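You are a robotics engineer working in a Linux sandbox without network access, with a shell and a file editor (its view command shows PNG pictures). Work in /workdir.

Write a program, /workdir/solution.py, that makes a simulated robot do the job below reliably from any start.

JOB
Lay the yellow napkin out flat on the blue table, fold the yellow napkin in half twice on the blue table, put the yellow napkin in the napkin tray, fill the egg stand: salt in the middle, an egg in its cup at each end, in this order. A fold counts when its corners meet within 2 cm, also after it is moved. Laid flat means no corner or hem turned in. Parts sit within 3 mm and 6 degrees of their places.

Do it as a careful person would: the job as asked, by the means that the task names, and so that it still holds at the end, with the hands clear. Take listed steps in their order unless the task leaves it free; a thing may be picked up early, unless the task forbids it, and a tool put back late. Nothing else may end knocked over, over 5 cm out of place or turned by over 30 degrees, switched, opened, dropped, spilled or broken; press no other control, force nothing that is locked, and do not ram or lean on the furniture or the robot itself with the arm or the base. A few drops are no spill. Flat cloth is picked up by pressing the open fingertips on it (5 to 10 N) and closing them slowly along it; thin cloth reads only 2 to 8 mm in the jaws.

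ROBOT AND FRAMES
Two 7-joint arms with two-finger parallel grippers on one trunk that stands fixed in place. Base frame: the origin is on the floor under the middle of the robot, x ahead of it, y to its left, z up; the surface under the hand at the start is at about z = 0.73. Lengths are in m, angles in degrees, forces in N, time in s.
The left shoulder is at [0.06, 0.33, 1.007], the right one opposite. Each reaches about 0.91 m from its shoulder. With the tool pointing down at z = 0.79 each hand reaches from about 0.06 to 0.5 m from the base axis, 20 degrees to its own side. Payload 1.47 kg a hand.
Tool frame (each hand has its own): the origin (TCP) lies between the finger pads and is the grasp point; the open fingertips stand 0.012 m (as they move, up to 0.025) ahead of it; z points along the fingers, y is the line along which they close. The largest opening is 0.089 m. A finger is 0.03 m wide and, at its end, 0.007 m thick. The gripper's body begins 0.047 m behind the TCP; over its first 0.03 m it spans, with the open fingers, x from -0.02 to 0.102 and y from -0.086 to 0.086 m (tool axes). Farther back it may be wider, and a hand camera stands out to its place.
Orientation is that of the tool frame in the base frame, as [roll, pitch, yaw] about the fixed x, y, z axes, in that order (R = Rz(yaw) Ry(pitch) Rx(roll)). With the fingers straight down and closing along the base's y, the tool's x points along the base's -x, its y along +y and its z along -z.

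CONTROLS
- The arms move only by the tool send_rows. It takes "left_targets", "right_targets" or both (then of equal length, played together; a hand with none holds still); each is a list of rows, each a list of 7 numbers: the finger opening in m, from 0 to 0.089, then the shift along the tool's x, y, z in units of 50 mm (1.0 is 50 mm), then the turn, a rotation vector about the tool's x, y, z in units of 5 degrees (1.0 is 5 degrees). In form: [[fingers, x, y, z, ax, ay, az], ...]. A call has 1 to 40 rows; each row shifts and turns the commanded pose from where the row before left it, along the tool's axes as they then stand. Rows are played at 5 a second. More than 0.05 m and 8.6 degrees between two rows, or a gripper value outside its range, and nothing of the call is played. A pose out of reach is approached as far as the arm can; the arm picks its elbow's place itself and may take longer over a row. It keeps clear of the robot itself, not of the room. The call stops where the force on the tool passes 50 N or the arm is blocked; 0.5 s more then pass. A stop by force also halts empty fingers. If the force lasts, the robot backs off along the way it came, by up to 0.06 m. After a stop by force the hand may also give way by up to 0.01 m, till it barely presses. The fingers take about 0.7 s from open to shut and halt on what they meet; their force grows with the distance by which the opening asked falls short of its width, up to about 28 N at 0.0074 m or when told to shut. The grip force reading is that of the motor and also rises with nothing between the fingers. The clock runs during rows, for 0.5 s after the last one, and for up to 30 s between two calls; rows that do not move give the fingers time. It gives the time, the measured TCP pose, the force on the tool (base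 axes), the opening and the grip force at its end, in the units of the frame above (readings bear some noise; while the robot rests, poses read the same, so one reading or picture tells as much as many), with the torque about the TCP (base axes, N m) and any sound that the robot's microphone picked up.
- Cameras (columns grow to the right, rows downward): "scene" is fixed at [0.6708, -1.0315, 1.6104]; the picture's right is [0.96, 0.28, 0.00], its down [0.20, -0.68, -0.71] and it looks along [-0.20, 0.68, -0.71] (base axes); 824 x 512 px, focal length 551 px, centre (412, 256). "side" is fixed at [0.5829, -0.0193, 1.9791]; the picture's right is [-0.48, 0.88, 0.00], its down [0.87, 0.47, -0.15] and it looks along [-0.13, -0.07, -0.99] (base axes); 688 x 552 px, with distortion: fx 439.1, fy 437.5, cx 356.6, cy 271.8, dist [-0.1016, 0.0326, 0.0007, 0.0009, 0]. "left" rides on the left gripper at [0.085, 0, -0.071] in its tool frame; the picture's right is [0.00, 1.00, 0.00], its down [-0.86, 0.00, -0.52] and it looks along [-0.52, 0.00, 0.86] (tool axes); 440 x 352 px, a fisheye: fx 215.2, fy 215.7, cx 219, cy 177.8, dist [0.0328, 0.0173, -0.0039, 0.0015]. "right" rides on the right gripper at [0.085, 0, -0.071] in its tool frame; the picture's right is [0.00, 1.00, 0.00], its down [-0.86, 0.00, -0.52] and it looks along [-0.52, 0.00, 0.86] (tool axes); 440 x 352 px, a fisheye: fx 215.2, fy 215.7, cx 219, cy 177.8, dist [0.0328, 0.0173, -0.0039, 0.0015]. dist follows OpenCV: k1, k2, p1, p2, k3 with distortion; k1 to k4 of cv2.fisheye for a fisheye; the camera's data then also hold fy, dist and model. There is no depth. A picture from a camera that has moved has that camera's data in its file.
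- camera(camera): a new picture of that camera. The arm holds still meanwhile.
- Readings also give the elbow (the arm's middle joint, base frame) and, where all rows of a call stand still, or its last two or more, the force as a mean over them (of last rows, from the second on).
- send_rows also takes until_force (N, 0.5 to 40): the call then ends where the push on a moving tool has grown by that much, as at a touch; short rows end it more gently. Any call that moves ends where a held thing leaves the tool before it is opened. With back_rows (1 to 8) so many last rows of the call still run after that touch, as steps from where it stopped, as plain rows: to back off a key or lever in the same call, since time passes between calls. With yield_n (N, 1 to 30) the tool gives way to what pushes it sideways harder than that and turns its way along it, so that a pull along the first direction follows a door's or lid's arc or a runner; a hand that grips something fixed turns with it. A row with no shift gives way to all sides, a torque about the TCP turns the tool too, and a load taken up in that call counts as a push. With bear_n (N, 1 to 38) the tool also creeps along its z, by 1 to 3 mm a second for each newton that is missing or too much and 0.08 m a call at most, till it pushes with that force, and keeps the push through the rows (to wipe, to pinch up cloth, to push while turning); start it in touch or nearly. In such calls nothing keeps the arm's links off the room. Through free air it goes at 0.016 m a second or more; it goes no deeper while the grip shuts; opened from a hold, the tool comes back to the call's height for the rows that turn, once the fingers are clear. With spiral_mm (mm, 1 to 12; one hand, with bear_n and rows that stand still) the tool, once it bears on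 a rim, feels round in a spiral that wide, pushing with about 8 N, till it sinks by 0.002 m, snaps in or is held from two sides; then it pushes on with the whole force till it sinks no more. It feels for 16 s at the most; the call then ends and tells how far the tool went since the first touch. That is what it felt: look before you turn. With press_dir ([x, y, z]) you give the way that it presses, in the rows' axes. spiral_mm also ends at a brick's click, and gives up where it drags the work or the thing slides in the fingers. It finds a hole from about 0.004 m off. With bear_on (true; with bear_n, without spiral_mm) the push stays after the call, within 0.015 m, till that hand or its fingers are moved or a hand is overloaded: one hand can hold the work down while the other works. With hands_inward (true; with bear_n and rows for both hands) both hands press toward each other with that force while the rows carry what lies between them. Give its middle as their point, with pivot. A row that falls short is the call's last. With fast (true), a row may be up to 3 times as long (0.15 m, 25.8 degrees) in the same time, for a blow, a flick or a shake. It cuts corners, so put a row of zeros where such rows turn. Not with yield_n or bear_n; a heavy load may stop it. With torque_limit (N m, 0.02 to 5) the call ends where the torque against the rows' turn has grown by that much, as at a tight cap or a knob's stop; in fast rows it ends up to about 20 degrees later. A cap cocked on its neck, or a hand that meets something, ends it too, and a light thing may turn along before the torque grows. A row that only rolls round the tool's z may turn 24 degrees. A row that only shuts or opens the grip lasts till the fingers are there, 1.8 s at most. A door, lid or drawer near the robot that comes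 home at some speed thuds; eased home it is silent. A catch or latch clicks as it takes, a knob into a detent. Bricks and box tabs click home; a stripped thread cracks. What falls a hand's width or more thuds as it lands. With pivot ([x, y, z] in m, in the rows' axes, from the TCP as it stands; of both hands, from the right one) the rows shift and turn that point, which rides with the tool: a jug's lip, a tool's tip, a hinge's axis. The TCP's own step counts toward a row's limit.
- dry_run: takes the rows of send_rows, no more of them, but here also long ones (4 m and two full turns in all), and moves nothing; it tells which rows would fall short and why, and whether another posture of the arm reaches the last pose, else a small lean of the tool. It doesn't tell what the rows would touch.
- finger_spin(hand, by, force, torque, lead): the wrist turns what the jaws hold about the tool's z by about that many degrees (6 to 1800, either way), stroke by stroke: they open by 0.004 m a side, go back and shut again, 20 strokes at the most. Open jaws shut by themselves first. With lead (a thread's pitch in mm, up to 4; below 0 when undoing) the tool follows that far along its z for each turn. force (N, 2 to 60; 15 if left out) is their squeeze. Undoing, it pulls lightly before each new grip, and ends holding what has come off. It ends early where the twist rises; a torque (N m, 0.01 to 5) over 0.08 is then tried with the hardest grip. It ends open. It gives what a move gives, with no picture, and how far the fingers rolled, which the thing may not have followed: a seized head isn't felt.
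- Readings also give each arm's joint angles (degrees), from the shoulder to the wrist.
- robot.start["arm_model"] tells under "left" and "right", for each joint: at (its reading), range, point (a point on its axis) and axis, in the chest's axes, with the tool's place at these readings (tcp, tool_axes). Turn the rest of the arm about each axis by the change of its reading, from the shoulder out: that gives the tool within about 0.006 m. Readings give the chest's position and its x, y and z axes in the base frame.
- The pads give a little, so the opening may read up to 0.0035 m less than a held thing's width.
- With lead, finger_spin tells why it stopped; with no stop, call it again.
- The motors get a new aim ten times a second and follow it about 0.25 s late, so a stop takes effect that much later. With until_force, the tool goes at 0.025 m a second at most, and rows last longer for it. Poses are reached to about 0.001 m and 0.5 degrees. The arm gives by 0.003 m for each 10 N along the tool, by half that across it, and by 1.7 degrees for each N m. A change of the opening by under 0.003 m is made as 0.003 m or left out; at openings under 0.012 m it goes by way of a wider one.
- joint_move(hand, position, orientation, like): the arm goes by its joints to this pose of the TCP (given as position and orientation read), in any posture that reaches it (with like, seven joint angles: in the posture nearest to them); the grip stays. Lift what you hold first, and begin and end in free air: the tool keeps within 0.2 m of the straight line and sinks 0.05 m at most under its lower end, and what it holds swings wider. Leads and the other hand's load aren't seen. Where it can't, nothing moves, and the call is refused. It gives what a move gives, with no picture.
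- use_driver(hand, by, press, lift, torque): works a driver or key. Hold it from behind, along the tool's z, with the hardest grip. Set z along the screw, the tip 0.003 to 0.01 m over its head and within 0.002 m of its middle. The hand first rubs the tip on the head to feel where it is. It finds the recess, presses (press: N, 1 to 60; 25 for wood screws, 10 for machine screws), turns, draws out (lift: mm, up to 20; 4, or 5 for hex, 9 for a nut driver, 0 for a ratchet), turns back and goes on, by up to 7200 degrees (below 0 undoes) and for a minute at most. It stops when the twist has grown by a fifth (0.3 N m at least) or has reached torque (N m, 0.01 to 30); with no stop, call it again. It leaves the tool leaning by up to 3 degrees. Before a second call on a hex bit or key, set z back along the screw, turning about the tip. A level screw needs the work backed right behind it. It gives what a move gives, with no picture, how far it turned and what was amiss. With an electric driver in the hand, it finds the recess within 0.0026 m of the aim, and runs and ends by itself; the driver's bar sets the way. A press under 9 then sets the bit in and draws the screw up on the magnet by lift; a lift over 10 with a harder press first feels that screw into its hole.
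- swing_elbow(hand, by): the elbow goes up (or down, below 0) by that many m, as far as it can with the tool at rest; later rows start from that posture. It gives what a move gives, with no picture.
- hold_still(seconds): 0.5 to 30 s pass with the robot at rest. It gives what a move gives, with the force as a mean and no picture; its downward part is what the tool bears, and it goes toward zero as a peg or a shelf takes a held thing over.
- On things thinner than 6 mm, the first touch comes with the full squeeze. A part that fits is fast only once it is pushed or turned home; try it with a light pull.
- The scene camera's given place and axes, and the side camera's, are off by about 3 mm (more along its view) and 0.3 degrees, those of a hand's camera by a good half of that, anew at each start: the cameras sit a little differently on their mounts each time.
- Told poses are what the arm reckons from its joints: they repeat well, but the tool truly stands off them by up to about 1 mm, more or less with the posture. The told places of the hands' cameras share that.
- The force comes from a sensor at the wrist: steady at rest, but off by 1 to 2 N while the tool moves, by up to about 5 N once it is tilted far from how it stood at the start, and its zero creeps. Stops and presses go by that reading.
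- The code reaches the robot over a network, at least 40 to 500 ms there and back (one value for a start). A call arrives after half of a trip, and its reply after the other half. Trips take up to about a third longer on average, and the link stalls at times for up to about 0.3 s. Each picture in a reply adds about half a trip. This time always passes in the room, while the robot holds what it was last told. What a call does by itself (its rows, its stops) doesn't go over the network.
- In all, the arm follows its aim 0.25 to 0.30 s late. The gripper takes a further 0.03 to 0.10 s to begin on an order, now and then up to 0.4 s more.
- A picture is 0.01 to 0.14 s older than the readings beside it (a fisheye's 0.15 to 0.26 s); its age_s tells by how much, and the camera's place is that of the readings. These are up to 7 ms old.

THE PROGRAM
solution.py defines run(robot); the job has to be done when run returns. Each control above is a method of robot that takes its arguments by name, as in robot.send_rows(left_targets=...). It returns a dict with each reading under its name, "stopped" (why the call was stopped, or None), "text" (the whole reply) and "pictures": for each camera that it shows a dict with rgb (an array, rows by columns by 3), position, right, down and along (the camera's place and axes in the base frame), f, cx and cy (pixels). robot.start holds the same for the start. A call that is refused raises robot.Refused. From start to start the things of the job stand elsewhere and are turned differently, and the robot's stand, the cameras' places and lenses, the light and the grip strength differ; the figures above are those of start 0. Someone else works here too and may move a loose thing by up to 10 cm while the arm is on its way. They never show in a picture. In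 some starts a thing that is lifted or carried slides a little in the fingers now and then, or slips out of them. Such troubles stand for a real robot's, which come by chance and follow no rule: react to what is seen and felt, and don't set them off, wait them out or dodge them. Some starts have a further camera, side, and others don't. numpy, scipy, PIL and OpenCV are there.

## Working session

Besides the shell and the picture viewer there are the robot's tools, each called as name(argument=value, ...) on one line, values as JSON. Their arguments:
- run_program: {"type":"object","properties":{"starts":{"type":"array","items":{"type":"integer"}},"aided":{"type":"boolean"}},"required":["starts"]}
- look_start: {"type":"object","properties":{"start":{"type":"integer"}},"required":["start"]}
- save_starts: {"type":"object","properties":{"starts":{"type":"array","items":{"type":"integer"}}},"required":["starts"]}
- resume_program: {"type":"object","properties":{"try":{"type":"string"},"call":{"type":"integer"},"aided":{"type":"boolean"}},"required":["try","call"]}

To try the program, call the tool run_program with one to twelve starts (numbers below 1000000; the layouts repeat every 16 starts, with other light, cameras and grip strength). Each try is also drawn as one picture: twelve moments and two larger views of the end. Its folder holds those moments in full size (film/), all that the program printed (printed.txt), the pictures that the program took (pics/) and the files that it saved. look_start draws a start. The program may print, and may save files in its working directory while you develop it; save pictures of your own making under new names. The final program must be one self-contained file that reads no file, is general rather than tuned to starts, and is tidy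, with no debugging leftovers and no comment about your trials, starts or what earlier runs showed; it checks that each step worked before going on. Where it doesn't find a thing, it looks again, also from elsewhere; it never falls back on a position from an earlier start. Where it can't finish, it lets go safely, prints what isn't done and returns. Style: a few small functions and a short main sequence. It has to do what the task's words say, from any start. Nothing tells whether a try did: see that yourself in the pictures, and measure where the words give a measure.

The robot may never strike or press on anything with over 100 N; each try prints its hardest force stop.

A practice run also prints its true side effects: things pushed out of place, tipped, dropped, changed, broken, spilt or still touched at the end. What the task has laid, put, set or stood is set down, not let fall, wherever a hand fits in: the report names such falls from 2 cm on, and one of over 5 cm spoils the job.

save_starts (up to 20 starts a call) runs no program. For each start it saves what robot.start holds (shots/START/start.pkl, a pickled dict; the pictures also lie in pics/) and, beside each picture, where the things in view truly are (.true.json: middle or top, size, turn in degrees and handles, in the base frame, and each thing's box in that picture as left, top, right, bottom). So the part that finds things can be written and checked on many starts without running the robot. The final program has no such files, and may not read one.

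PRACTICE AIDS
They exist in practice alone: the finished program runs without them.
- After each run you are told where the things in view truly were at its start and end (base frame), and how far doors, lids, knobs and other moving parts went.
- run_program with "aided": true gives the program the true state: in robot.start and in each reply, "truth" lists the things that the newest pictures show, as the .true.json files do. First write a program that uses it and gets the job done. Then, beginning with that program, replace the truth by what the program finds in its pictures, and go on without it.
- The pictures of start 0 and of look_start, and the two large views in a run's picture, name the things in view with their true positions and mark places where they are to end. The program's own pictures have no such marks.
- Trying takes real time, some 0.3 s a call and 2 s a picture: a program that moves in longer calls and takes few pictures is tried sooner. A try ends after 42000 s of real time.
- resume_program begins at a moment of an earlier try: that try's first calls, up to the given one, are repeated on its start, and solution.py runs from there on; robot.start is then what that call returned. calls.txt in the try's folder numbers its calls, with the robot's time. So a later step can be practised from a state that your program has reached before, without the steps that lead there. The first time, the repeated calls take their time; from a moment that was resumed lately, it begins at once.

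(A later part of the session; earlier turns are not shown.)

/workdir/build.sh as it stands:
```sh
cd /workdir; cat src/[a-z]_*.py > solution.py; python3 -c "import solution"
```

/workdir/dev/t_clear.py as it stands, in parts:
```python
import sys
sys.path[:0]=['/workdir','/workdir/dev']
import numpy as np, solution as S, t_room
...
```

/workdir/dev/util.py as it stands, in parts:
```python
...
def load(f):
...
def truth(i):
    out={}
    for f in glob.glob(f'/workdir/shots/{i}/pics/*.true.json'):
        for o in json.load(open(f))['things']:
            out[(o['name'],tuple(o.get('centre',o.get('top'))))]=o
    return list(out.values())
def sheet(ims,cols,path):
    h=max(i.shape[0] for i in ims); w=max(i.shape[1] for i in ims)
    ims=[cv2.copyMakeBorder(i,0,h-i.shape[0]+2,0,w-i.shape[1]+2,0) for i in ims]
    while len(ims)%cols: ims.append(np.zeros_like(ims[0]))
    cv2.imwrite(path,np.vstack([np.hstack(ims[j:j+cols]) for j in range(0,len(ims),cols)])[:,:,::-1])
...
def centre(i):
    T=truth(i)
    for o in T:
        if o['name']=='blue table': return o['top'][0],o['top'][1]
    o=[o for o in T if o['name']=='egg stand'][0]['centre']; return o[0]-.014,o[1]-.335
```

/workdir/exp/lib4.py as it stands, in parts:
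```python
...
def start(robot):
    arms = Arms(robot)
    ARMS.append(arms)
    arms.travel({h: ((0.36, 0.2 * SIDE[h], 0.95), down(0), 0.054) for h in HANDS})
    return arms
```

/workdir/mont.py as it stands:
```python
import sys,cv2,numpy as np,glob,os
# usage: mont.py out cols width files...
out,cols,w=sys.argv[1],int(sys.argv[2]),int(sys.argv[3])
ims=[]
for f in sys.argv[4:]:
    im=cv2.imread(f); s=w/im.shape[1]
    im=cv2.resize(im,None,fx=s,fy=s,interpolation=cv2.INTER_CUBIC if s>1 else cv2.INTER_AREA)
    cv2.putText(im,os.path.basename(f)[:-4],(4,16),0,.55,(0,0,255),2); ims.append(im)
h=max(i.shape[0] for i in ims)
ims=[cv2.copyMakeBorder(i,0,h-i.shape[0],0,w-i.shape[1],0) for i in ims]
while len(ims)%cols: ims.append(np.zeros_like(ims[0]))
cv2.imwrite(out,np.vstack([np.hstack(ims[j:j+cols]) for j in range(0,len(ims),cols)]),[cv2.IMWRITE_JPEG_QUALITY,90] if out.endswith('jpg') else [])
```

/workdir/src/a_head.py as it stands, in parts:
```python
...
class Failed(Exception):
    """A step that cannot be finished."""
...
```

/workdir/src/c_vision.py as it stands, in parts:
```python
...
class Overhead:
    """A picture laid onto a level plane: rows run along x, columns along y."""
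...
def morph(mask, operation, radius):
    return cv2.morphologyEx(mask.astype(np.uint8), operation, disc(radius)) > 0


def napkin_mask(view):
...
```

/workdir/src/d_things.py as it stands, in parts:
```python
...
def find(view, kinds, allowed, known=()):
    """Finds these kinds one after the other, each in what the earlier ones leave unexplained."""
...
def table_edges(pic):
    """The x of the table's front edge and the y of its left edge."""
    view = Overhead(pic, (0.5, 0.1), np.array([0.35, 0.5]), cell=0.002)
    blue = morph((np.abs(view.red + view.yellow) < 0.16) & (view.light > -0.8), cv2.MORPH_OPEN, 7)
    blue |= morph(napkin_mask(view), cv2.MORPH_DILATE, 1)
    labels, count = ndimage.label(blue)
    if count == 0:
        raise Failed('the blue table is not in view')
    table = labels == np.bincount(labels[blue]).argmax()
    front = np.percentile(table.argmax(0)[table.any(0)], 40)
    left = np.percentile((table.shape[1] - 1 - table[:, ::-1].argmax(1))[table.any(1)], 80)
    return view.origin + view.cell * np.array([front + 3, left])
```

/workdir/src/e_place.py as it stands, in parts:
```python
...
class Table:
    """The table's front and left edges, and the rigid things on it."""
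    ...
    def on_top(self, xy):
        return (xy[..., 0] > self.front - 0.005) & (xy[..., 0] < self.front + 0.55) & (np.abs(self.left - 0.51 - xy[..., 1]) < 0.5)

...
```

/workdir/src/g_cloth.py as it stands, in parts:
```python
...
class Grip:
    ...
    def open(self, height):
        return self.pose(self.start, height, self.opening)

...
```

```bash
cd /workdir; cat runs/048_start84/log.txt | cut -c1-200; ls runs/048_start84/pics; grep -n "STOP\|SHORT\|WOUND\|BLOCKED" runs/048_start*/log.txt | cut -c1-230
```

```text
  12.4 SHORT {'left': [-0.064, 0.035, -0.0]} ['left hand out of reach, approached as far as the arm can: row 3 (row 3: the arm is stretched; short by 0.022 m and 14.0 degrees)']
  12.4     self.survey(arms, {'left': SMALL, 'right': ['tray']})     ~~~~~~~~~~~^^^^^^^^^^^^^^^^^^^^^^^^^^^^^^^^^^^^^^^^^^   File "solution.py", line 545, in survey     raise Failed('not everything wa
000_left.json
000_left.png
000_right.json
000_right.png
000_scene.json
000_scene.png
000_side.json
000_side.png
002_left.json
002_left.png
004_left.json
004_left.png
005_right.json
005_right.png
008_left.json
008_left.png
010_left.json
010_left.png
013_left.json
013_left.png
runs/048_start80/log.txt:8:  35.9 STOP stopped in row 10 (left hand): the force on the tool changed by as much as was asked
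runs/048_start80/log.txt:13:  66.8 STOP stopped in row 9 (left hand): the force on the tool changed by as much as was asked
runs/048_start80/log.txt:15:  77.1 SHORT {'left': [0.036, -0.031, -0.0], 'right': [0.016, -0.185, -0.016]} ['right hand out of reach, approached as far as the arm can: row 4 (row 4: joint 7 at its end (1 is at the shoulder); short
runs/048_start80/log.txt:16:  77.1 WOUND right [-152.0, -101.0, 26.0, 104.0, 85.0, 154.0, 175.0] [16.0, 0.0, 0.0, 110.0, 0.0, 70.0, 106.0] [0.016, -0.1846, -0.0163]
runs/048_start80/log.txt:17:  81.5 UNWOUND right [14.0, -13.0, 2.0, 112.0, 0.0, 81.0, 106.0]
runs/048_start80/log.txt:18:  81.5 WOUND left [33.0, -9.0, 2.0, 111.0, 0.0, 78.0, -62.0] [34.0, 0.0, 0.0, 110.0, 0.0, 70.0, 124.0] [0.0356, -0.0315, -0.0001]
runs/048_start80/log.txt:19:  86.2 UNWOUND left [30.0, -18.0, 3.0, 120.0, 1.0, 78.0, 123.0]
runs/048_start80/log.txt:29: 126.5 STOP stopped in row 6 (left hand): the force on the tool changed by as much as was asked
runs/048_start80/log.txt:32: 138.8 WOUND right [104.0, 48.0, -119.0, 109.0, 40.0, 97.0, 70.0] [16.0, 0.0, 0.0, 110.0, 0.0, 70.0, 106.0] [0.0005, -0.0005, -0.0001]
runs/048_start80/log.txt:33: 142.2 UNWOUND right [15.0, -13.0, 1.0, 112.0, 0.0, 81.0, 106.0]
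runs/048_start80/log.txt:39: 164.4 STOP stopped in row 10 (right hand): the force on the tool changed by as much as was asked
runs/048_start80/log.txt:47: 196.9 STOP stopped in row 4 (right hand): the force on the tool changed by as much as was asked
runs/048_start80/log.txt:71: 300.8 WOUND right [103.0, 49.0, -120.0, 109.0, 42.0, 98.0, 70.0] [16.0, 0.0, 0.0, 110.0, 0.0, 70.0, 106.0] [-0.0001, 0.0003, -0.0008]
runs/048_start80/log.txt:72: 304.4 UNWOUND right [16.0, -13.0, 0.0, 112.0, 0.0, 81.0, 106.0]
runs/048_start80/log.txt:124: 465.4 WOUND right [130.0, 3.0, -126.0, 100.0, 3.0, 81.0, 95.0] [7.0, 0.0, 0.0, 110.0, 0.0, 70.0, 97.0] [0.0003, 0.0001, -0.0003]
runs/048_start80/log.txt:125: 469.0 UNWOUND right [11.0, -2.0, -5.0, 100.0, 0.0, 81.0, 96.0]
runs/048_start80/log.txt:136: 504.7 WOUND right [69.0, 46.0, -128.0, 117.0, 34.0, 95.0, 24.0] [-33.0, 0.0, 0.0, 110.0, 0.0, 70.0, 57.0] [0.002, -0.0003, 0.0008]
runs/048_start80/log.txt:137: 508.4 UNWOUND right [-32.0, -22.0, -1.0, 120.0, -0.0, 82.0, 57.0]
runs/048_start81/log.txt:8:  34.4 STOP stopped in row 10 (left hand): the force on the tool changed by as much as was asked
runs/048_start81/log.txt:10:  45.3 WOUND right [151.0, -13.0, -125.0, 88.0, -11.0, 84.0, 116.0] [18.0, 0.0, 0.0, 110.0, 0.0, 70.0, 108.0] [-0.0001, 0.0005, 0.0001]
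runs/048_start81/log.txt:11:  48.8 UNWOUND right [23.0, 8.0, -5.0, 88.0, 1.0, 83.0, 108.0]
runs/048_start81/log.txt:21:  88.6 STOP stopped in row 16 (left hand): the force on the tool changed by as much as was asked
runs/048_start81/log.txt:29: 122.8 STOP stopped in row 3 (left hand): the force on the tool changed by as much as was asked
runs/048_start81/log.txt:51: 209.0 STOP stopped in row 3 (right hand): the force on the tool changed by as much as was asked
runs/048_start81/log.txt:90: 315.6 SHORT {'left': [0.005, 0.015, -0.003], 'right': [0.001, -0.013, -0.001]} []
runs/048_start81/log.txt:101: 347.5 WOUND right [151.0, -32.0, -119.0, 70.0, -28.0, 93.0, 117.0] [11.0, 0.0, 0.0, 110.0, 0.0, 70.0, 101.0] [-0.0003, -0.0002, 0.0003]
runs/048_start81/log.txt:102: 351.2 UNWOUND right [13.0, 21.0, -2.0, 72.0, 1.0, 88.0, 101.0]
runs/048_start81/log.txt:128: 430.9 STOP stopped in row 13 (left hand): the force on the tool changed by as much as was asked
runs/048_start81/log.txt:136: 459.4 STOP stopped in row 13 (left hand): the force on the tool changed by as much as was asked
runs/048_start81/log.txt:144: 489.2 STOP stopped in row 13 (left hand): the force on the tool changed by as much as was asked
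runs/048_start81/log.txt:152: 519.5 STOP stopped in row 17 (left hand): the force on the tool changed by as much as was asked
runs/048_start81/log.txt:160: 550.1 STOP stopped in row 10 (left hand): the force on the tool changed by as much as was asked
runs/048_start81/log.txt:165: 576.9 STOP stopped in row 16 (left hand): the force on the tool changed by as much as was asked
runs/048_start82/log.txt:8:  35.6 STOP stopped in row 15 (left hand): the force on the tool changed by as much as was asked
runs/048_start82/log.txt:13:  65.0 STOP stopped in row 8 (left hand): the force on the tool changed by as much as was asked
runs/048_start82/log.txt:24: 114.1 STOP stopped in row 14 (right hand): the force on the tool changed by as much as was asked
runs/048_start82/log.txt:32: 146.5 STOP stopped in row 4 (left hand): the force on the tool changed by as much as was asked
runs/048_start82/log.txt:35: 159.9 WOUND right [146.0, -12.0, -111.0, 92.0, -11.0, 83.0, 126.0] [27.0, 0.0, 0.0, 110.0, 0.0, 70.0, 117.0] [0.0007, 0.0003, 0.0001]
runs/048_start82/log.txt:36: 163.2 UNWOUND right [29.0, 5.0, -2.0, 93.0, -0.0, 82.0, 118.0]
runs/048_start82/log.txt:80: 314.6 WOUND right [143.0, -14.0, -107.0, 92.0, -13.0, 84.0, 127.0] [27.0, 0.0, 0.0, 110.0, 0.0, 70.0, 117.0] [0.0003, -0.0004, 0.0004]
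runs/048_start82/log.txt:81: 317.9 UNWOUND right [31.0, 5.0, -3.0, 92.0, 0.0, 82.0, 117.0]
runs/048_start82/log.txt:104: 383.9 WOUND right [130.0, 29.0, -121.0, 110.0, 25.0, 87.0, 94.0] [26.0, 0.0, 0.0, 110.0, 0.0, 70.0, 116.0] [0.0003, 0.0006, 0.0004]
runs/048_start82/log.txt:105: 387.3 UNWOUND right [24.0, -12.0, 1.0, 111.0, 0.0, 81.0, 115.0]
runs/048_start82/log.txt:116: 422.1 WOUND right [129.0, -14.0, -133.0, 86.0, -10.0, 85.0, 86.0] [-11.0, 0.0, 0.0, 110.0, 0.0, 70.0, 79.0] [0.0005, 0.0001, -0.0004]
runs/048_start82/log.txt:117: 425.8 UNWOUND right [-9.0, 10.0, -2.0, 86.0, 0.0, 84.0, 79.0]
runs/048_start82/log.txt:133: 472.9 STOP stopped in row 13 (left hand): the force on the tool changed by as much as was asked
runs/048_start82/log.txt:141: 502.2 STOP stopped in row 13 (left hand): the force on the tool changed by as much as was asked
runs/048_start82/log.txt:149: 533.2 STOP stopped in row 13 (left hand): the force on the tool changed by as much as was asked
runs/048_start82/log.txt:157: 565.8 STOP stopped in row 17 (left hand): the force on the tool changed by as much as was asked
runs/048_start82/log.txt:165: 598.6 STOP stopped in row 17 (left hand): the force on the tool changed by as much as was asked
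runs/048_start83/log.txt:8:  34.9 STOP stopped in row 16 (left hand): the force on the tool changed by as much as was asked
runs/048_start83/log.txt:13:  64.3 STOP stopped in row 9 (left hand): the force on the tool changed by as much as was asked
runs/048_start83/log.txt:15:  73.9 SHORT {'left': [0.077, -0.036, -0.001], 'right': [0.017, -0.194, -0.017]} ['right hand out of reach, approached as far as the arm can: row 3 (row 3: joint 7 at its end (1 is at the shoulder); sho
runs/048_start83/log.txt:16:  73.9 WOUND right [-147.0, -93.0, 37.0, 96.0, 88.0, 143.0, 175.0] [15.0, 0.0, 0.0, 110.0, 0.0, 70.0, 105.0] [0.0172, -0.1945, -0.0168]
runs/048_start83/log.txt:17:  78.0 UNWOUND right [11.0, -3.0, 4.0, 102.0, 0.0, 81.0, 105.0]
runs/048_start83/log.txt:18:  78.0 WOUND left [56.0, -2.0, -24.0, 104.0, -1.0, 78.0, -85.0] [33.0, 0.0, 0.0, 110.0, 0.0, 70.0, 123.0] [0.0768, -0.0356, -0.0016]
runs/048_start83/log.txt:19:  83.0 UNWOUND left [31.0, -19.0, 2.0, 121.0, 1.0, 78.0, 123.0]
runs/048_start83/log.txt:29: 118.5 STOP stopped in row 3 (left hand): the force on the tool changed by as much as was asked
runs/048_start83/log.txt:52: 140.0 SHORT {'left': [-0.012, 0.064, 0.03], 'right': [-0.032, 0.019, 0.032]} ['left hand out of reach, approached as far as the arm can: row 11 (row 11: the arm would meet the other arm; short by 0.006
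runs/048_start83/log.txt:67: 168.6 STOP stopped in row 3 (left hand): the force on the tool changed by as much as was asked
runs/048_start83/log.txt:140: 408.0 WOUND right [112.0, -64.0, -69.0, 73.0, -69.0, 116.0, 105.0] [-21.0, 0.0, 0.0, 110.0, 0.0, 70.0, 69.0] [0.0011, 0.0017, 0.0001]
runs/048_start83/log.txt:141: 411.6 UNWOUND right [-19.0, 16.0, -2.0, 79.0, 1.0, 85.0, 69.0]
runs/048_start83/log.txt:151: 445.8 STOP stopped in row 13 (left hand): the force on the tool changed by as much as was asked
runs/048_start83/log.txt:159: 474.9 STOP stopped in row 13 (left hand): the force on the tool changed by as much as was asked
runs/048_start83/log.txt:167: 503.4 STOP stopped in row 13 (left hand): the force on the tool changed by as much as was asked
runs/048_start83/log.txt:175: 535.0 STOP stopped in row 18 (left hand): the force on the tool changed by as much as was asked
runs/048_start83/log.txt:183: 567.2 STOP stopped in row 18 (left hand): the force on the tool changed by as much as was asked
runs/048_start84/log.txt:1:  12.4 SHORT {'left': [-0.064, 0.035, -0.0]} ['left hand out of reach, approached as far as the arm can: row 3 (row 3: the arm is stretched; short by 0.022 m and 14.0 degrees)']
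runs/048_start85/log.txt:8:  32.6 STOP stopped in row 5 (left hand): the force on the tool changed by as much as was asked
runs/048_start85/log.txt:13:  61.8 STOP stopped in row 7 (left hand): the force on the tool changed by as much as was asked
runs/048_start86/log.txt:8:  29.4 STOP stopped in row 16 (left hand): the force on the tool changed by as much as was asked
runs/048_start86/log.txt:13:  56.6 STOP stopped in row 9 (left hand): the force on the tool changed by as much as was asked
runs/048_start86/log.txt:18:  81.8 STOP stopped in row 10 (left hand): the force on the tool changed by as much as was asked
runs/048_start86/log.txt:29: 120.1 STOP stopped in row 2 (right hand): the held thing left the tool
runs/048_start86/log.txt:35: 145.7 STOP stopped in row 12 (left hand): the force on the tool changed by as much as was asked
runs/048_start86/log.txt:43: 173.8 STOP stopped in row 4 (right hand): the force on the tool changed by as much as was asked
runs/048_start86/log.txt:51: 204.8 STOP stopped in row 2 (left hand): the force on the tool changed by as much as was asked
runs/048_start86/log.txt:90: 297.8 SHORT {'left': [0.006, 0.016, -0.003], 'right': [0.002, -0.014, -0.002]} []
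runs/048_start86/log.txt:101: 327.1 WOUND right [154.0, -14.0, -118.0, 89.0, -13.0, 84.0, 126.0] [28.0, 0.0, 0.0, 110.0, 0.0, 70.0, 118.0] [0.0008, 0.0012, 0.0001]
runs/048_start86/log.txt:102: 330.4 UNWOUND right [29.0, 7.0, -2.0, 90.0, 0.0, 83.0, 118.0]
runs/048_start86/log.txt:122: 390.0 STOP stopped in row 13 (left hand): the force on the tool changed by as much as was asked
runs/048_start86/log.txt:130: 415.8 STOP stopped in row 9 (left hand): the force on the tool changed by as much as was asked
runs/048_start86/log.txt:132: 418.1 STOP stopped in row 4 (left hand): the force on the tool changed by as much as was asked
runs/048_start86/log.txt:134: 420.4 STOP stopped in row 3 (left hand): the force on the tool changed by as much as was asked
runs/048_start86/log.txt:136: 422.8 STOP stopped in row 4 (left hand): the force on the tool changed by as much as was asked
runs/048_start86/log.txt:138: 425.1 STOP stopped in row 4 (left hand): the force on the tool changed by as much as was asked
runs/048_start86/log.txt:140: 427.3 STOP stopped in row 3 (left hand): the force on the tool changed by as much as was asked
runs/048_start86/log.txt:142: 429.7 STOP stopped in row 3 (left hand): the force on the tool changed by as much as was asked
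runs/048_start86/log.txt:144: 437.1 STOP stopped in row 10 (left hand): the force on the tool changed by as much as was asked
runs/048_start86/log.txt:152: 463.5 STOP stopped in row 12 (left hand): the held thing left the tool
runs/048_start86/log.txt:159: 499.7 STOP stopped in row 9 (left hand): the force on the tool changed by as much as was asked
runs/048_start86/log.txt:164: 522.4 STOP stopped in row 12 (left hand): the force on the tool changed by as much as was asked
runs/048_start86/log.txt:169: 544.0 STOP stopped in row 13 (left hand): the force on the tool changed by as much as was asked
runs/048_start86/log.txt:177: 571.8 STOP stopped in row 13 (left hand): the force on the tool changed by as much as was asked
runs/048_start86/log.txt:185: 600.5 STOP stopped in row 18 (left hand): the force on the tool changed by as much as was asked
runs/048_start86/log.txt:193: 630.7 STOP stopped in row 16 (left hand): the force on the tool changed by as much as was asked
runs/048_start89/log.txt:8:  32.7 STOP stopped in row 17 (left hand): the force on the tool changed by as much as was asked
runs/048_start89/log.txt:19:  76.1 STOP stopped in row 7 (left hand): the force on the tool changed by as much as was asked
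runs/048_start89/log.txt:27: 102.7 STOP stopped in row 2 (right hand): the force on the tool changed by as much as was asked
runs/048_start89/log.txt:73: 227.3 SHORT {'left': [0.003, 0.015, -0.003], 'right': [0.003, -0.009, -0.001]} []
runs/048_start89/log.txt:84: 255.0 WOUND right [135.0, 11.0, -108.0, 102.0, 10.0, 82.0, 115.0] [33.0, 0.0, 0.0, 110.0, 0.0, 70.0, 123.0] [-0.0003, 0.0006, -0.0003]
runs/048_start89/log.txt:85: 257.9 UNWOUND right [38.0, -3.0, -4.0, 102.0, -0.0, 81.0, 124.0]
runs/048_start89/log.txt:96: 288.2 WOUND right [132.0, -14.0, -137.0, 85.0, -9.0, 84.0, 85.0] [-11.0, 0.0, 0.0, 110.0, 0.0, 70.0, 79.0] [0.0001, -0.0007, 0.0008]
runs/048_start89/log.txt:97: 291.7 UNWOUND right [-7.0, 10.0, -4.0, 86.0, 1.0, 84.0, 78.0]
runs/048_start89/log.txt:107: 321.2 STOP stopped in row 13 (left hand): the force on the tool changed by as much as was asked
runs/048_start89/log.txt:115: 347.7 STOP stopped in row 13 (left hand): the force on the tool changed by as much as was asked
runs/048_start89/log.txt:123: 374.1 STOP stopped in row 13 (left hand): the force on the tool changed by as much as was asked
runs/048_start89/log.txt:131: 403.4 STOP stopped in row 17 (left hand): the force on the tool changed by as much as was asked
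runs/048_start89/log.txt:139: 433.4 STOP stopped in row 17 (left hand): the force on the tool changed by as much as was asked
runs/048_start90/log.txt:5:  18.2 WOUND right [143.0, -10.0, -124.0, 91.0, -8.0, 83.0, 110.0] [14.0, 0.0, 0.0, 110.0, 0.0, 70.0, 104.0] [-0.0002, -0.0002, -0.0003]
runs/048_start90/log.txt:6:  21.6 UNWOUND right [20.0, 6.0, -6.0, 92.0, 1.0, 83.0, 103.0]
runs/048_start90/log.txt:7:  21.6 WOUND left [142.0, 38.0, -127.0, 119.0, 29.0, 87.0, 96.0] [33.0, 0.0, 0.0, 110.0, 0.0, 70.0, 123.0] [0.0013, 0.0001, 0.0003]
runs/048_start90/log.txt:8:  25.0 UNWOUND left [32.0, -19.0, 2.0, 120.0, 0.0, 78.0, 123.0]
runs/048_start90/log.txt:18:  61.9 STOP stopped in row 12 (left hand): the force on the tool changed by as much as was asked
runs/048_start90/log.txt:26:  88.3 STOP stopped in row 9 (left hand): the force on the tool passed its limit at 50 N (the readings are from after the stop) (hand on the other arm)
runs/048_start90/log.txt:27:  91.0 STOP stopped in row 10 (left hand): the force on the tool changed by as much as was asked
runs/048_start90/log.txt:37: 132.2 WOUND right [-109.0, -12.0, 115.0, 91.0, 11.0, 84.0, 96.0] [14.0, 0.0, 0.0, 110.0, 0.0, 70.0, 104.0] [-0.0005, -0.0008, -0.0006]
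runs/048_start90/log.txt:38: 135.6 UNWOUND right [14.0, 6.0, 0.0, 92.0, 0.0, 82.0, 104.0]
runs/048_start90/log.txt:77: 253.6 WOUND right [132.0, -16.0, -108.0, 91.0, -15.0, 85.0, 115.0] [14.0, 0.0, 0.0, 110.0, 0.0, 70.0, 104.0] [0.001, 0.0002, 0.0]
runs/048_start90/log.txt:78: 256.7 UNWOUND right [19.0, 6.0, -5.0, 92.0, 0.0, 82.0, 103.0]
runs/048_start91/log.txt:8:  36.4 STOP stopped in row 16 (left hand): the force on the tool changed by as much as was asked
runs/048_start91/log.txt:13:  68.2 STOP stopped in row 9 (left hand): the force on the tool changed by as much as was asked
runs/048_start91/log.txt:24: 122.9 STOP stopped in row 13 (right hand): the force on the tool changed by as much as was asked
runs/048_start91/log.txt:32: 158.9 STOP stopped in row 3 (left hand): the force on the tool changed by as much as was asked
runs/048_start91/log.txt:42: 205.9 WOUND left [114.0, 59.0, -132.0, 124.0, 41.0, 101.0, 62.0] [15.0, 0.0, 0.0, 110.0, 0.0, 70.0, 105.0] [0.0, -0.0012, 0.0011]
runs/048_start91/log.txt:43: 210.4 UNWOUND left [14.0, -29.0, 1.0, 128.0, 1.0, 80.0, 104.0]
runs/048_start91/log.txt:121: 482.1 STOP stopped in row 13 (left hand): the force on the tool changed by as much as was asked
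runs/048_start91/log.txt:129: 508.4 STOP stopped in row 6 (left hand): the held thing left the tool
runs/048_start91/log.txt:136: 550.3 STOP stopped in row 9 (left hand): the force on the tool changed by as much as was asked
runs/048_start91/log.txt:141: 575.9 STOP stopped in row 11 (left hand): the force on the tool changed by as much as was asked
runs/048_start91/log.txt:146: 600.8 STOP stopped in row 13 (left hand): the force on the tool changed by as much as was asked
runs/048_start91/log.txt:157: 647.7 STOP stopped in row 13 (left hand): the force on the tool changed by as much as was asked
runs/048_start91/log.txt:165: 681.1 STOP stopped in row 17 (left hand): the force on the tool changed by as much as was asked
runs/048_start91/log.txt:173: 715.3 STOP stopped in row 17 (left hand): the force on the tool changed by as much as was asked
runs/048_start94/log.txt:8:  34.8 STOP stopped in row 9 (left hand): the force on the tool changed by as much as was asked
runs/048_start94/log.txt:10:  45.8 WOUND right [166.0, -27.0, -120.0, 76.0, -23.0, 90.0, 133.0] [29.0, 0.0, 0.0, 110.0, 0.0, 70.0, 119.0] [-0.0002, 0.0001, 0.0011]
runs/048_start94/log.txt:11:  49.4 UNWOUND right [29.0, 18.0, -0.0, 76.0, -0.0, 86.0, 119.0]
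runs/048_start94/log.txt:12:  49.4 WOUND left [99.0, 71.0, -133.0, 124.0, 47.0, 111.0, 49.0] [11.0, 0.0, 0.0, 110.0, 0.0, 70.0, 101.0] [-0.0006, 0.0001, 0.0002]
runs/048_start94/log.txt:13:  53.1 UNWOUND left [10.0, -30.0, 1.0, 130.0, 0.0, 80.0, 100.0]
runs/048_start94/log.txt:23:  91.3 STOP stopped in row 7 (right hand): the force on the tool changed by as much as was asked
runs/048_start94/log.txt:26: 103.3 WOUND right [-101.0, -52.0, 84.0, 73.0, 54.0, 105.0, 89.0] [29.0, 0.0, 0.0, 110.0, 0.0, 70.0, 119.0] [-0.0006, -0.0008, -0.0005]
runs/048_start94/log.txt:27: 106.8 UNWOUND right [28.0, 17.0, 1.0, 77.0, -0.0, 86.0, 119.0]
runs/048_start94/log.txt:33: 126.2 STOP stopped in row 2 (left hand): the force on the tool changed by as much as was asked (hand on the other arm)
runs/048_start94/log.txt:40: 152.7 STOP stopped in row 3 (left hand): the held thing left the tool
runs/048_start94/log.txt:47: 178.4 STOP stopped in row 2 (left hand): the force on the tool changed by as much as was asked
runs/048_start95/log.txt:8:  32.4 STOP stopped in row 10 (left hand): the force on the tool changed by as much as was asked
runs/048_start95/log.txt:13:  59.3 STOP stopped in row 9 (left hand): the force on the tool changed by as much as was asked
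runs/048_start95/log.txt:15:  71.2 WOUND right [155.0, -16.0, -125.0, 86.0, -12.0, 85.0, 119.0] [21.0, 0.0, 0.0, 110.0, 0.0, 70.0, 111.0] [-0.0006, -0.0003, -0.0005]
runs/048_start95/log.txt:16:  74.6 UNWOUND right [23.0, 10.0, -3.0, 87.0, 0.0, 83.0, 111.0]
runs/048_start95/log.txt:26: 111.2 STOP stopped in row 12 (left hand): the force on the tool changed by as much as was asked
runs/048_start95/log.txt:34: 143.2 STOP stopped in row 2 (left hand): the force on the tool changed by as much as was asked
runs/048_start95/log.txt:44: 185.2 WOUND right [-101.0, -25.0, 104.0, 86.0, 24.0, 88.0, 94.0] [21.0, 0.0, 0.0, 110.0, 0.0, 70.0, 111.0] [0.0004, 0.0001, -0.0007]
runs/048_start95/log.txt:45: 188.4 UNWOUND right [22.0, 10.0, -2.0, 86.0, 0.0, 84.0, 110.0]
runs/048_start95/log.txt:63: 260.7 STOP stopped in row 3 (left hand): the force on the tool changed by as much as was asked
runs/048_start95/log.txt:102: 361.9 SHORT {'left': [0.005, 0.014, -0.003], 'right': [0.004, -0.011, -0.001]} []
runs/048_start95/log.txt:113: 390.9 WOUND right [157.0, -26.0, -120.0, 76.0, -23.0, 90.0, 125.0] [20.0, 0.0, 0.0, 110.0, 0.0, 70.0, 110.0] [-0.0001, 0.0008, 0.0]
runs/048_start95/log.txt:114: 394.4 UNWOUND right [23.0, 16.0, -4.0, 78.0, 1.0, 86.0, 110.0]
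runs/048_start95/log.txt:134: 456.6 STOP stopped in row 13 (left hand): the force on the tool changed by as much as was asked
runs/048_start95/log.txt:142: 483.6 STOP stopped in row 13 (left hand): the force on the tool changed by as much as was asked
runs/048_start95/log.txt:150: 510.4 STOP stopped in row 13 (left hand): the force on the tool changed by as much as was asked
runs/048_start95/log.txt:158: 539.9 STOP stopped in row 18 (left hand): the force on the tool changed by as much as was asked
runs/048_start95/log.txt:166: 570.7 STOP stopped in row 18 (left hand): the force on the tool changed by as much as was asked
```

```bash
cd /workdir; cat dev/util.py; python3 mont.py v/m.jpg 3 440 runs/048_start84/pics/002_left.png runs/048_start84/pics/004_left.png runs/048_start84/pics/005_right.png runs/048_start84/pics/008_left.png runs/048_start84/pics/010_left.png runs/048_start84/pics/013_left.png; sed -n 18,30p runs/048_start90/log.txt | cut -c1-250; echo; sed -n 44,56p runs/048_start83/log.txt | cut -c1-330; echo; sed -n 27,34p runs/048_start94/log.txt | cut -c1-250
```

```text
import json,cv2,numpy as np,glob,pickle
def load(f):
    d=json.load(open(f[:-4]+'.json'))
    d={k:(np.array(v) if isinstance(v,list) else v) for k,v in d.items()}
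    d['rgb']=cv2.imread(f)[:,:,::-1].copy()
    if f.endswith(('left.png','right.png')):
        import os,sys; sys.path.insert(0,'/workdir'); import solution
        first=sorted(glob.glob(os.path.dirname(f)+'/*_'+f.split('_')[-1]))[:2][-1]
        d['hue']=solution.table_hue(dict(rgb=cv2.imread(first)[:,:,::-1]))
    return d
def truth(i):
    out={}
    for f in glob.glob(f'/workdir/shots/{i}/pics/*.true.json'):
        for o in json.load(open(f))['things']:
            out[(o['name'],tuple(o.get('centre',o.get('top'))))]=o
    return list(out.values())
def sheet(ims,cols,path):
    h=max(i.shape[0] for i in ims); w=max(i.shape[1] for i in ims)
    ims=[cv2.copyMakeBorder(i,0,h-i.shape[0]+2,0,w-i.shape[1]+2,0) for i in ims]
    while len(ims)%cols: ims.append(np.zeros_like(ims[0]))
    cv2.imwrite(path,np.vstack([np.hstack(ims[j:j+cols]) for j in range(0,len(ims),cols)])[:,:,::-1])
def project(pic,pts):
    v=np.asarray(pts,float)-pic['position']
    x,y,z=v@pic['right'],v@pic['down'],v@pic['along']
    r=np.maximum(np.hypot(x,y),1e-9)
    k=pic.get('dist',[0]*5)
    if pic.get('model')=='fisheye':
        t=np.arctan2(r,z); s=t*np.polyval([k[3],k[2],k[1],k[0],1],t*t)/r
    else:
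        z=np.maximum(z,1e-6); s=np.polyval([k[1],k[0],1],(r/z)**2)/z
    return np.stack([pic['cx']+pic['f']*s*x,pic['cy']+pic.get('fy',pic['f'])*s*y],-1)
def overhead(pic,x0,x1,y0,y1,z=.73,res=.001):
    X,Y=np.meshgrid(np.arange(x1,x0,-res),np.arange(y1,y0,-res),indexing='ij')
    uv=project(pic,np.stack([X,Y,np.full_like(X,z)],-1)).astype(np.float32)
    return cv2.remap(pic['rgb'],uv[...,0]-.5,uv[...,1]-.5,cv2.INTER_CUBIC)
def centre(i):
    T=truth(i)
    for o in T:
        if o['name']=='blue table': return o['top'][0],o['top'][1]
    o=[o for o in T if o['name']=='egg stand'][0]['centre']; return o[0]-.014,o[1]-.335
  61.9 STOP stopped in row 12 (left hand): the force on the tool changed by as much as was asked
  61.9 stretched 0.275 [0.0029, 0.0035]
  66.6 tips [[0.6881, -0.0432, 0.7371], [0.6884, -0.3148, 0.7338]] [0.0029, 0.0035]
  73.2 view 3 0.574 [0.319, 0.237, 0.2, 0.322] [11.0, 42.0, 2.0, 43.0] own=[[0.507, -0.191, 0.734], [0.713, -0.377, 0.738], [0.721, -0.221, 0.741], [0.693, -0.054, 0.731]] top=0.771 open=0.53
  73.2 quad [[0.4985, -0.1967], [0.7284, -0.4186], [0.807, -0.1946], [0.7554, -0.0019]]
  73.2 joints [37, -19, -3, 121, -1, 78, 124] [-22, 8, 40, 91, -5, 83, 108]
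  73.2 BAR 2.560   42 0.147 [1.0, 0.0] facing 0.939 {1: 8, 2: 23}
  86.0 pinch [('l', [0.539, -0.181], 131, [0.09, 0.0]), ('r', [0.638, -0.289], -199, [0.0, 0.0])] [0.0067, 0.0032] [0.007, 0.0016]
  88.3 STOP stopped in row 9 (left hand): the force on the tool passed its limit at 50 N (the readings are from after the stop) (hand on the other arm)
  91.0 STOP stopped in row 10 (left hand): the force on the tool changed by as much as was asked
  91.0 stretched 0.151 [0.007, 0.0016]
  97.5 tips [[0.7276, -0.06, 0.7384], [0.7297, -0.2144, 0.7379]] [0.007, 0.0016]
 104.2 view 4 0.664 [0.238, 0.337, 0.191, 0.334] [7.0, 13.0, 6.0, 6.0] own=[[0.809, -0.063, 0.736], [0.737, -0.273, 0.731], [0.482, -0.255, 0.739], [0.484, -0.102, 0.731]] top=0.758 open=0.64

 129.9 CANNOT left hand would fall short: row 13, 14, 18, 19 (row 13: the arm would meet the other arm; short by 0.027 m and 11.0 degrees; another posture of the arm reaches the last pose)
 129.9 CANNOT left hand would fall short: row 8, 9, 10, 13, 14, 15 (row 8: the arm would meet the other arm; short by 0.039 m and 16.0 degrees; another posture of the arm reaches the last pose)
 129.9 CANNOT left hand would fall short: row 13, 14, 17, 18, 19 (row 13: the arm would meet the other arm; short by 0.028 m and 0.0 degrees; another posture of the arm reaches the last pose)
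 129.9 CANNOT left hand would fall short: row 5, 10, 11 (row 5: the arm would meet the other arm; short by 0.075 m and 1.0 degrees; another posture of the arm reaches the last pose)
 129.9 CANNOT left hand would fall short: row 8, 9, 10, 14 (row 8: the arm would meet the other arm; short by 0.01 m and 4.0 degrees; another posture of the arm reaches the last pose)
 129.9 CANNOT left hand would fall short: row 7, 8, 9, 13 (row 7: the arm would meet the other arm; short by 0.012 m and 0.0 degrees; another posture of the arm reaches the last pose)
 129.9 CANNOT left hand would fall short: row 7, 8 (row 7: the arm would meet the other arm; short by 0.043 m and 11.0 degrees; another posture of the arm reaches the last pose)
 129.9 BAR 3.209   76 0.277 [0.0, 1.0] facing 0.998 {1: 8, 2: 7}
 140.0 SHORT {'left': [-0.012, 0.064, 0.03], 'right': [-0.032, 0.019, 0.032]} ['left hand out of reach, approached as far as the arm can: row 11 (row 11: the arm would meet the other arm; short by 0.006 m and 1.0 degrees)']
 143.4 view 6 0.582 [0.283, 0.237, 0.34, 0.212] [1.0, 21.0, 4.0, 37.0] own=[[0.413, -0.145, 0.731], [0.423, -0.27, 0.731], [0.728, -0.35, 0.731], [0.661, -0.106, 0.731]] top=0.756 open=0.56
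 143.4 quad [[0.4765, -0.2784], [0.7496, -0.351], [0.7263, -0.115], [0.3877, -0.0862]]
 143.4 joints [28, -19, 4, 121, 2, 78, 122] [88, -9, -68, 102, -8, 82, 112]
 143.4 CANNOT left hand would fall short: row 7, 8 (row 7: the arm would meet the other arm; short by 0.028 m and 9.0 degrees; another posture of the arm reaches the last pose)

 106.8 UNWOUND right [28.0, 17.0, 1.0, 77.0, -0.0, 86.0, 119.0]
 106.8 view 4 0.371 [0.283, 0.193, 0.138, 0.251] [13.0, 63.0, 4.0, 2.0] own=[[0.531, -0.086, 0.734], [0.65, -0.211, 0.735], [0.708, -0.156, 0.745], [0.733, 0.067, 0.732]] top=0.774 open=0.36
 106.8 quad [[0.5187, -0.0903], [0.7267, -0.2829], [0.7524, -0.0912], [0.7296, 0.0451]]
 106.8 joints [8, -30, 2, 130, 1, 80, 99] [28, 17, 1, 77, 0, 86, 119]
 106.8 BAR 2.494   44 0.176 [1.0, 0.0] facing 0.993 {1: 8, 2: 23}
 120.8 pinch [('l', [0.563, -0.079], 126, [0.0, 0.0]), ('r', [0.686, -0.205], -51, [0.0, 0.0])] [0.002, 0.006] [0.002, 0.0024]
 126.2 STOP stopped in row 2 (left hand): the force on the tool changed by as much as was asked (hand on the other arm)
 126.2 stretched 0.183 [0.002, 0.0024]
```

View /workdir/v/m.jpg

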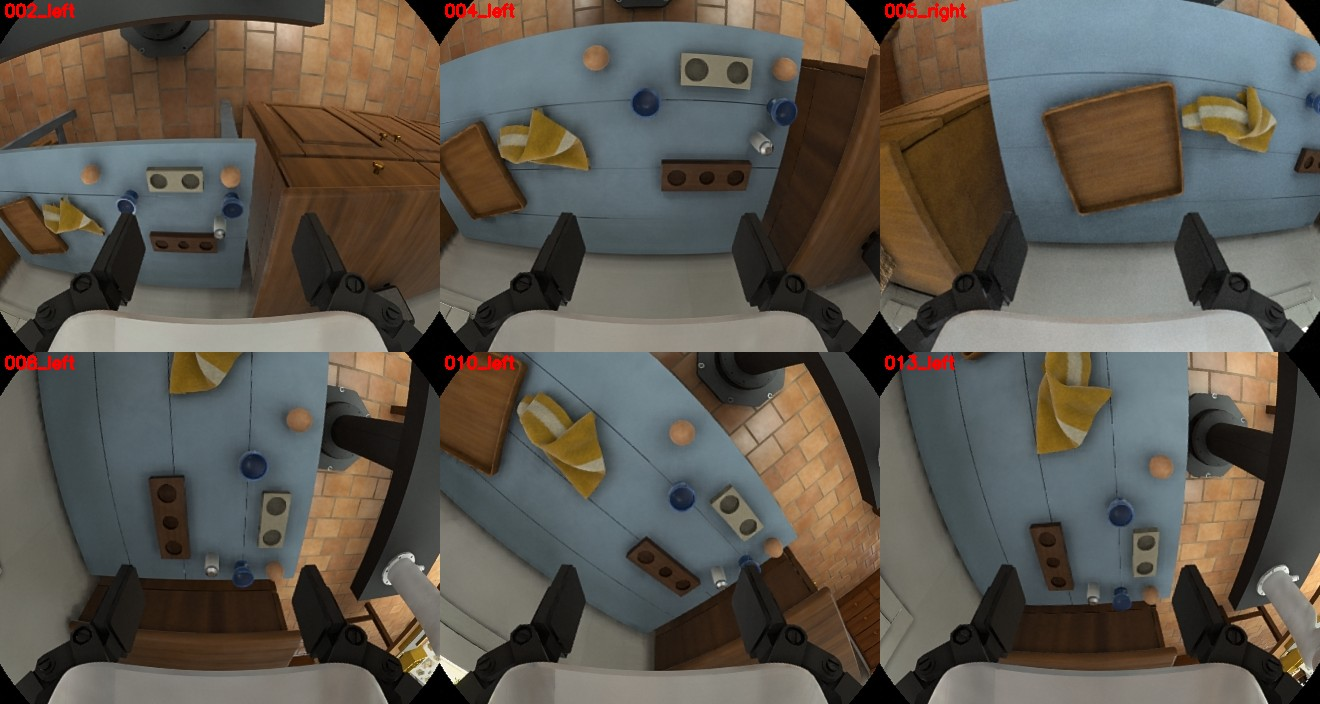

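```bash
cd /workdir; sh build.sh; cat > dev/t84.py <<'E'
import sys; sys.path.insert(0,'/workdir'); sys.path.insert(0,'/workdir/dev')
from util import *; import solution as S
d='runs/048_start84/pics/'
t=S.Table.__new__(S.Table); t.front,t.left=S.table_edges(load(d+'002_left.png')); print(t.front,t.left)
old=S.spot
def spot(v,c,k,a):
    m,th=old(v,c,k,a); print('   ',k,round(m,2),th.xy.round(3)); return m,th
S.spot=spot
for n in ('004','008','010','013'):
    print(n); v=S.Overhead(load(d+n+'_left.png'),t.spot(.18,.23),.34); S.find(v,S.SMALL,t.on_top(v.xy))
v=S.Overhead(load(d+'005_right.png'),t.spot(.23,.76),.34); S.find(v,['tray'],t.on_top(v.xy))
for o in truth(4): print(o['name'],o.get('centre',o.get('top')))
E
python3 dev/t84.py
```

```text
0.41400000000000003 0.2976000000000001
004
    stand 0.98 [0.72  0.177]
    holder 0.98 [0.499 0.173]
    egg 0.98 [ 0.475 -0.043]
    egg 0.42 [ 0.412 -0.251]
    cup 0.94 [0.563 0.045]
    cup 0.21 [0.563 0.285]
    salt 0.81 [0.636 0.281]
008
    stand 0.99 [0.72  0.177]
    holder 0.99 [0.495 0.177]
    egg 0.99 [ 0.468 -0.035]
    egg 0.36 [0.412 0.285]
    cup 0.96 [0.548 0.057]
    cup 0.25 [0.563 0.285]
    salt 0.83 [0.632 0.281]
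010
    stand 0.96 [0.72  0.177]
    holder 0.95 [0.499 0.177]
    egg 0.98 [ 0.475 -0.031]
    egg 0.3 [0.412 0.021]
    cup 0.94 [0.563 0.065]
    cup 0.35 [0.559 0.285]
    salt 0.81 [0.632 0.277]
013
    stand 0.96 [0.72  0.181]
    holder 0.93 [0.495 0.181]
    egg 0.99 [ 0.468 -0.027]
    egg 0.39 [0.412 0.225]
    cup 0.93 [0.552 0.069]
    cup 0.25 [0.559 0.285]
    salt 0.81 [0.632 0.281]
    tray 0.82 [ 0.725 -0.417]
yellow napkin [0.632, -0.195, 0.751]
blue table [0.701, -0.165, 0.73]
tray [0.714, -0.423, 0.736]
egg cup [0.56, 0.301, 0.753]
boiled egg [0.482, 0.296, 0.758]
egg cup [0.555, 0.047, 0.753]
boiled egg [0.476, -0.036, 0.758]
salt shaker [0.631, 0.272, 0.76]
pulp egg holder [0.5, 0.17, 0.74]
```

```bash
cd /workdir; cat > dev/t_edges.py <<'E'
import sys; sys.path.insert(0,'/workdir'); sys.path.insert(0,'/workdir/dev')
from util import *; import solution as S, re
from scipy import ndimage
ims=[]
for d in sorted(glob.glob('runs/0[34]*_start*/pics/002_left.png')):
    k=int(re.search(r'start(\d+)',d).group(1)); c=centre(k%16)
    pic=load(d)
    if abs(pic['position'][1]-.27)>.02: continue
    f,l=S.table_edges(pic)
    print(k,round((f-(c[0]-.281))*1000),round((l-(c[1]+.51))*1000),end=' | ')
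    if k in (84,):
        view = S.Overhead(pic, (0.5, 0.1), np.array([0.35, 0.5]), cell=0.002)
        blue = (np.abs(view.red + view.yellow) < 0.16) & (view.light > -0.8)
        im=cv2.remap(pic['rgb'],view.uv,None,1); m=im.copy(); m[blue]=(0,255,0); m[S.morph(blue,cv2.MORPH_OPEN,7)]=(255,0,0); ims+=[im,m]
sheet(ims,2,'v/m.png')
E
python3 dev/t_edges.py
```

```text
32 2 3 | 33 -2 5 | 34 0 3 | 35 -2 3 | 36 -6 -38 | 37 0 5 | 38 -2 1 | 39 0 3 | 41 -4 3 | 42 -2 1 | 46 -4 1 | 47 -2 7 | 48 4 5 | 49 -6 5 | 50 0 3 | 51 0 7 | 52 -6 -39 | 53 4 3 | 54 -4 5 | 55 -4 1 | 57 0 3 | 58 -4 5 | 62 -6 1 | 63 -4 1 | 64 4 1 | 65 -4 5 | 66 0 3 | 67 -2 -1 | 68 -6 3 | 69 4 7 | 70 -8 7 | 73 0 1 | 74 -2 5 | 75 -4 7 | 78 0 1 | 79 -6 5 | 80 2 3 | 81 -2 3 | 82 2 1 | 83 2 9 | 84 -6 -47 | 85 2 3 | 86 -6 3 | 89 0 3 | 90 -2 5 | 91 2 3 | 94 -4 3 | 95 -2 5 | 
```

View /workdir/v/m.png

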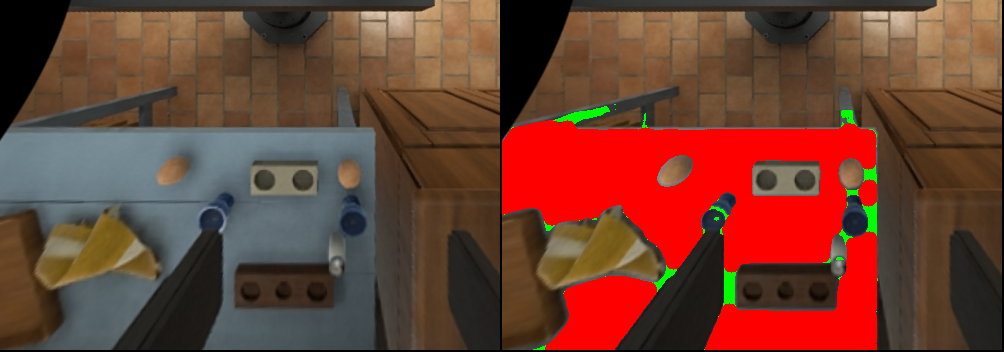

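```bash
cd /workdir; python3 - <<'E'
import re
p='src/d_things.py'; s=open(p).read()
old=s[s.index("    blue = morph((np.abs(view.red + view.yellow) < 0.16) & (view.light > -0.8), cv2.MORPH_OPEN, 7)"):s.index("    front = np.percentile(table.argmax(0)")]
new='''    blue, napkin = (np.abs(view.red + view.yellow) < 0.16) & (view.light > -0.8), morph(napkin_mask(view), cv2.MORPH_DILATE, 1)
    labels, count = ndimage.label(morph(blue, cv2.MORPH_OPEN, 2) | napkin)
    if count == 0:
        raise Failed('the blue table is not in view')
    table = (labels == np.bincount(labels[labels > 0]).argmax()) & (morph(blue, cv2.MORPH_OPEN, 7) | napkin)
'''
open(p,'w').write(s.replace(old,new))
E
sh build.sh; python3 dev/t_edges.py; grep -v "changed by as much" runs/048_start85/log.txt | tail -12 | cut -c1-250; ls runs/048_start85/ runs/048_start85/pics | tail -30
```

```text
32 2 3 | 33 -2 5 | 34 0 3 | 35 -2 3 | 36 -6 5 | 37 0 5 | 38 -2 1 | 39 0 3 | 41 -4 3 | 42 -2 1 | 46 -4 1 | 47 -2 7 | 48 4 5 | 49 -6 5 | 50 0 3 | 51 0 7 | 52 -6 3 | 53 4 3 | 54 -4 5 | 55 -4 1 | 57 0 3 | 58 -4 5 | 62 -6 1 | 63 -4 1 | 64 4 1 | 65 -4 5 | 66 0 3 | 67 -2 -1 | 68 -6 3 | 69 4 7 | 70 -8 7 | 73 0 1 | 74 -2 5 | 75 -4 7 | 78 0 1 | 79 -6 5 | 80 2 3 | 81 -2 3 | 82 2 1 | 83 2 9 | 84 -6 3 | 85 2 3 | 86 -6 3 | 89 0 3 | 90 -2 5 | 91 2 3 | 94 -4 3 | 95 -2 5 |  215.8 pinch [('l', [0.378, 0.101], 262, [0.0, 0.0]), ('r', [0.339, -0.174], -278, [0.0, 0.0])] [0.0019, 0.0081] [0.0019, 0.0084]
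 219.2 TRUTH hung apart 445 own=[[0.206, -0.177, 0.74], [0.218, 0.144, 0.742], [0.23, 0.127, 1.064], [0.228, -0.168, 1.058]] top=1.064 open=0.14
 224.9 corners [0.3095, 0.1447] [0.3105, -0.1837] expected [[0.3005, 0.1347], [0.3005, -0.1787]]
 224.9 TRUTH look apart 328 own=[[0.316, -0.18, 0.742], [0.311, 0.146, 0.737], [0.381, 0.126, 0.817], [0.378, -0.166, 0.812]] top=0.817 open=0.54
 228.0 tips [[0.3286, 0.1201, 0.7482], [0.3293, -0.1585, 0.7478]] [0.0019, 0.0084]
 230.9 TRUTH released apart 327 own=[[0.31, -0.181, 0.737], [0.306, 0.146, 0.736], [0.319, 0.138, 0.751], [0.31, -0.172, 0.742]] top=0.751 open=0.5
 233.2 view 11 0.519 [0.326, 0.164, 0.363, 0.172] [4.0, 5.0, 4.0, 24.0] own=[[0.31, -0.181, 0.737], [0.306, 0.146, 0.736], [0.319, 0.138, 0.751], [0.31, -0.172, 0.742]] top=0.751 open=0.5
 233.2 quad [[0.3025, 0.14], [0.3108, -0.186], [0.475, -0.1825], [0.4697, 0.1805]]
 233.2 joints [-28, -35, 30, 128, 17, 84, 85] [75, 6, -46, 93, 5, 82, 118]
 233.2 HALF 0.030 [0.3262, 0.1642, 0.363, 0.172] [0.0035, 0.0046, 0.0038, 0.0239]
 233.2 QUARTER 0.195 [0.3262, 0.1642, 0.363, 0.172] [0.0035, 0.0046, 0.0038, 0.0239]
 233.2     stow(arms, table, patch, fold_napkin(arms, table, patch))                              ~~~~~~~~~~~^^^^^^^^^^^^^^^^^^^^   File "solution.py", line 1602, in fold_napkin     raise Failed('the napkin is not folded neatly') <run_path>.Failed: t
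112_scene.json
112_scene.png
125_right.json
125_right.png
126_scene.json
126_scene.png
129_left.json
129_left.png
130_right.json
130_right.png
131_scene.json
131_scene.png
139_scene.json
139_scene.png
141_left.json
141_left.png
142_right.json
142_right.png
143_left.json
143_left.png
144_right.json
144_right.png
145_scene.json
145_scene.png
149_scene.json
149_scene.png
151_right.json
151_right.png
152_scene.json
152_scene.png
```

```bash
cd /workdir; cat > dev/t85.py <<'E'
import sys; sys.path.insert(0,'/workdir'); sys.path.insert(0,'/workdir/dev')
from util import *; import solution as S
pic=load('runs/048_start85/pics/151_right.png')
v=S.Overhead(pic,(.42,0.0),.26); m=S.napkin_mask(v)
im=cv2.remap(pic['rgb'],v.uv,None,1); o=im.copy()
cv2.drawContours(o,cv2.findContours(m.astype(np.uint8),0,1)[0],-1,(255,0,0),1)
sheet([im[::-1,::-1],o[::-1,::-1]],2,'v/m.png')
E
python3 dev/t85.py
```

```text
(no output)
```

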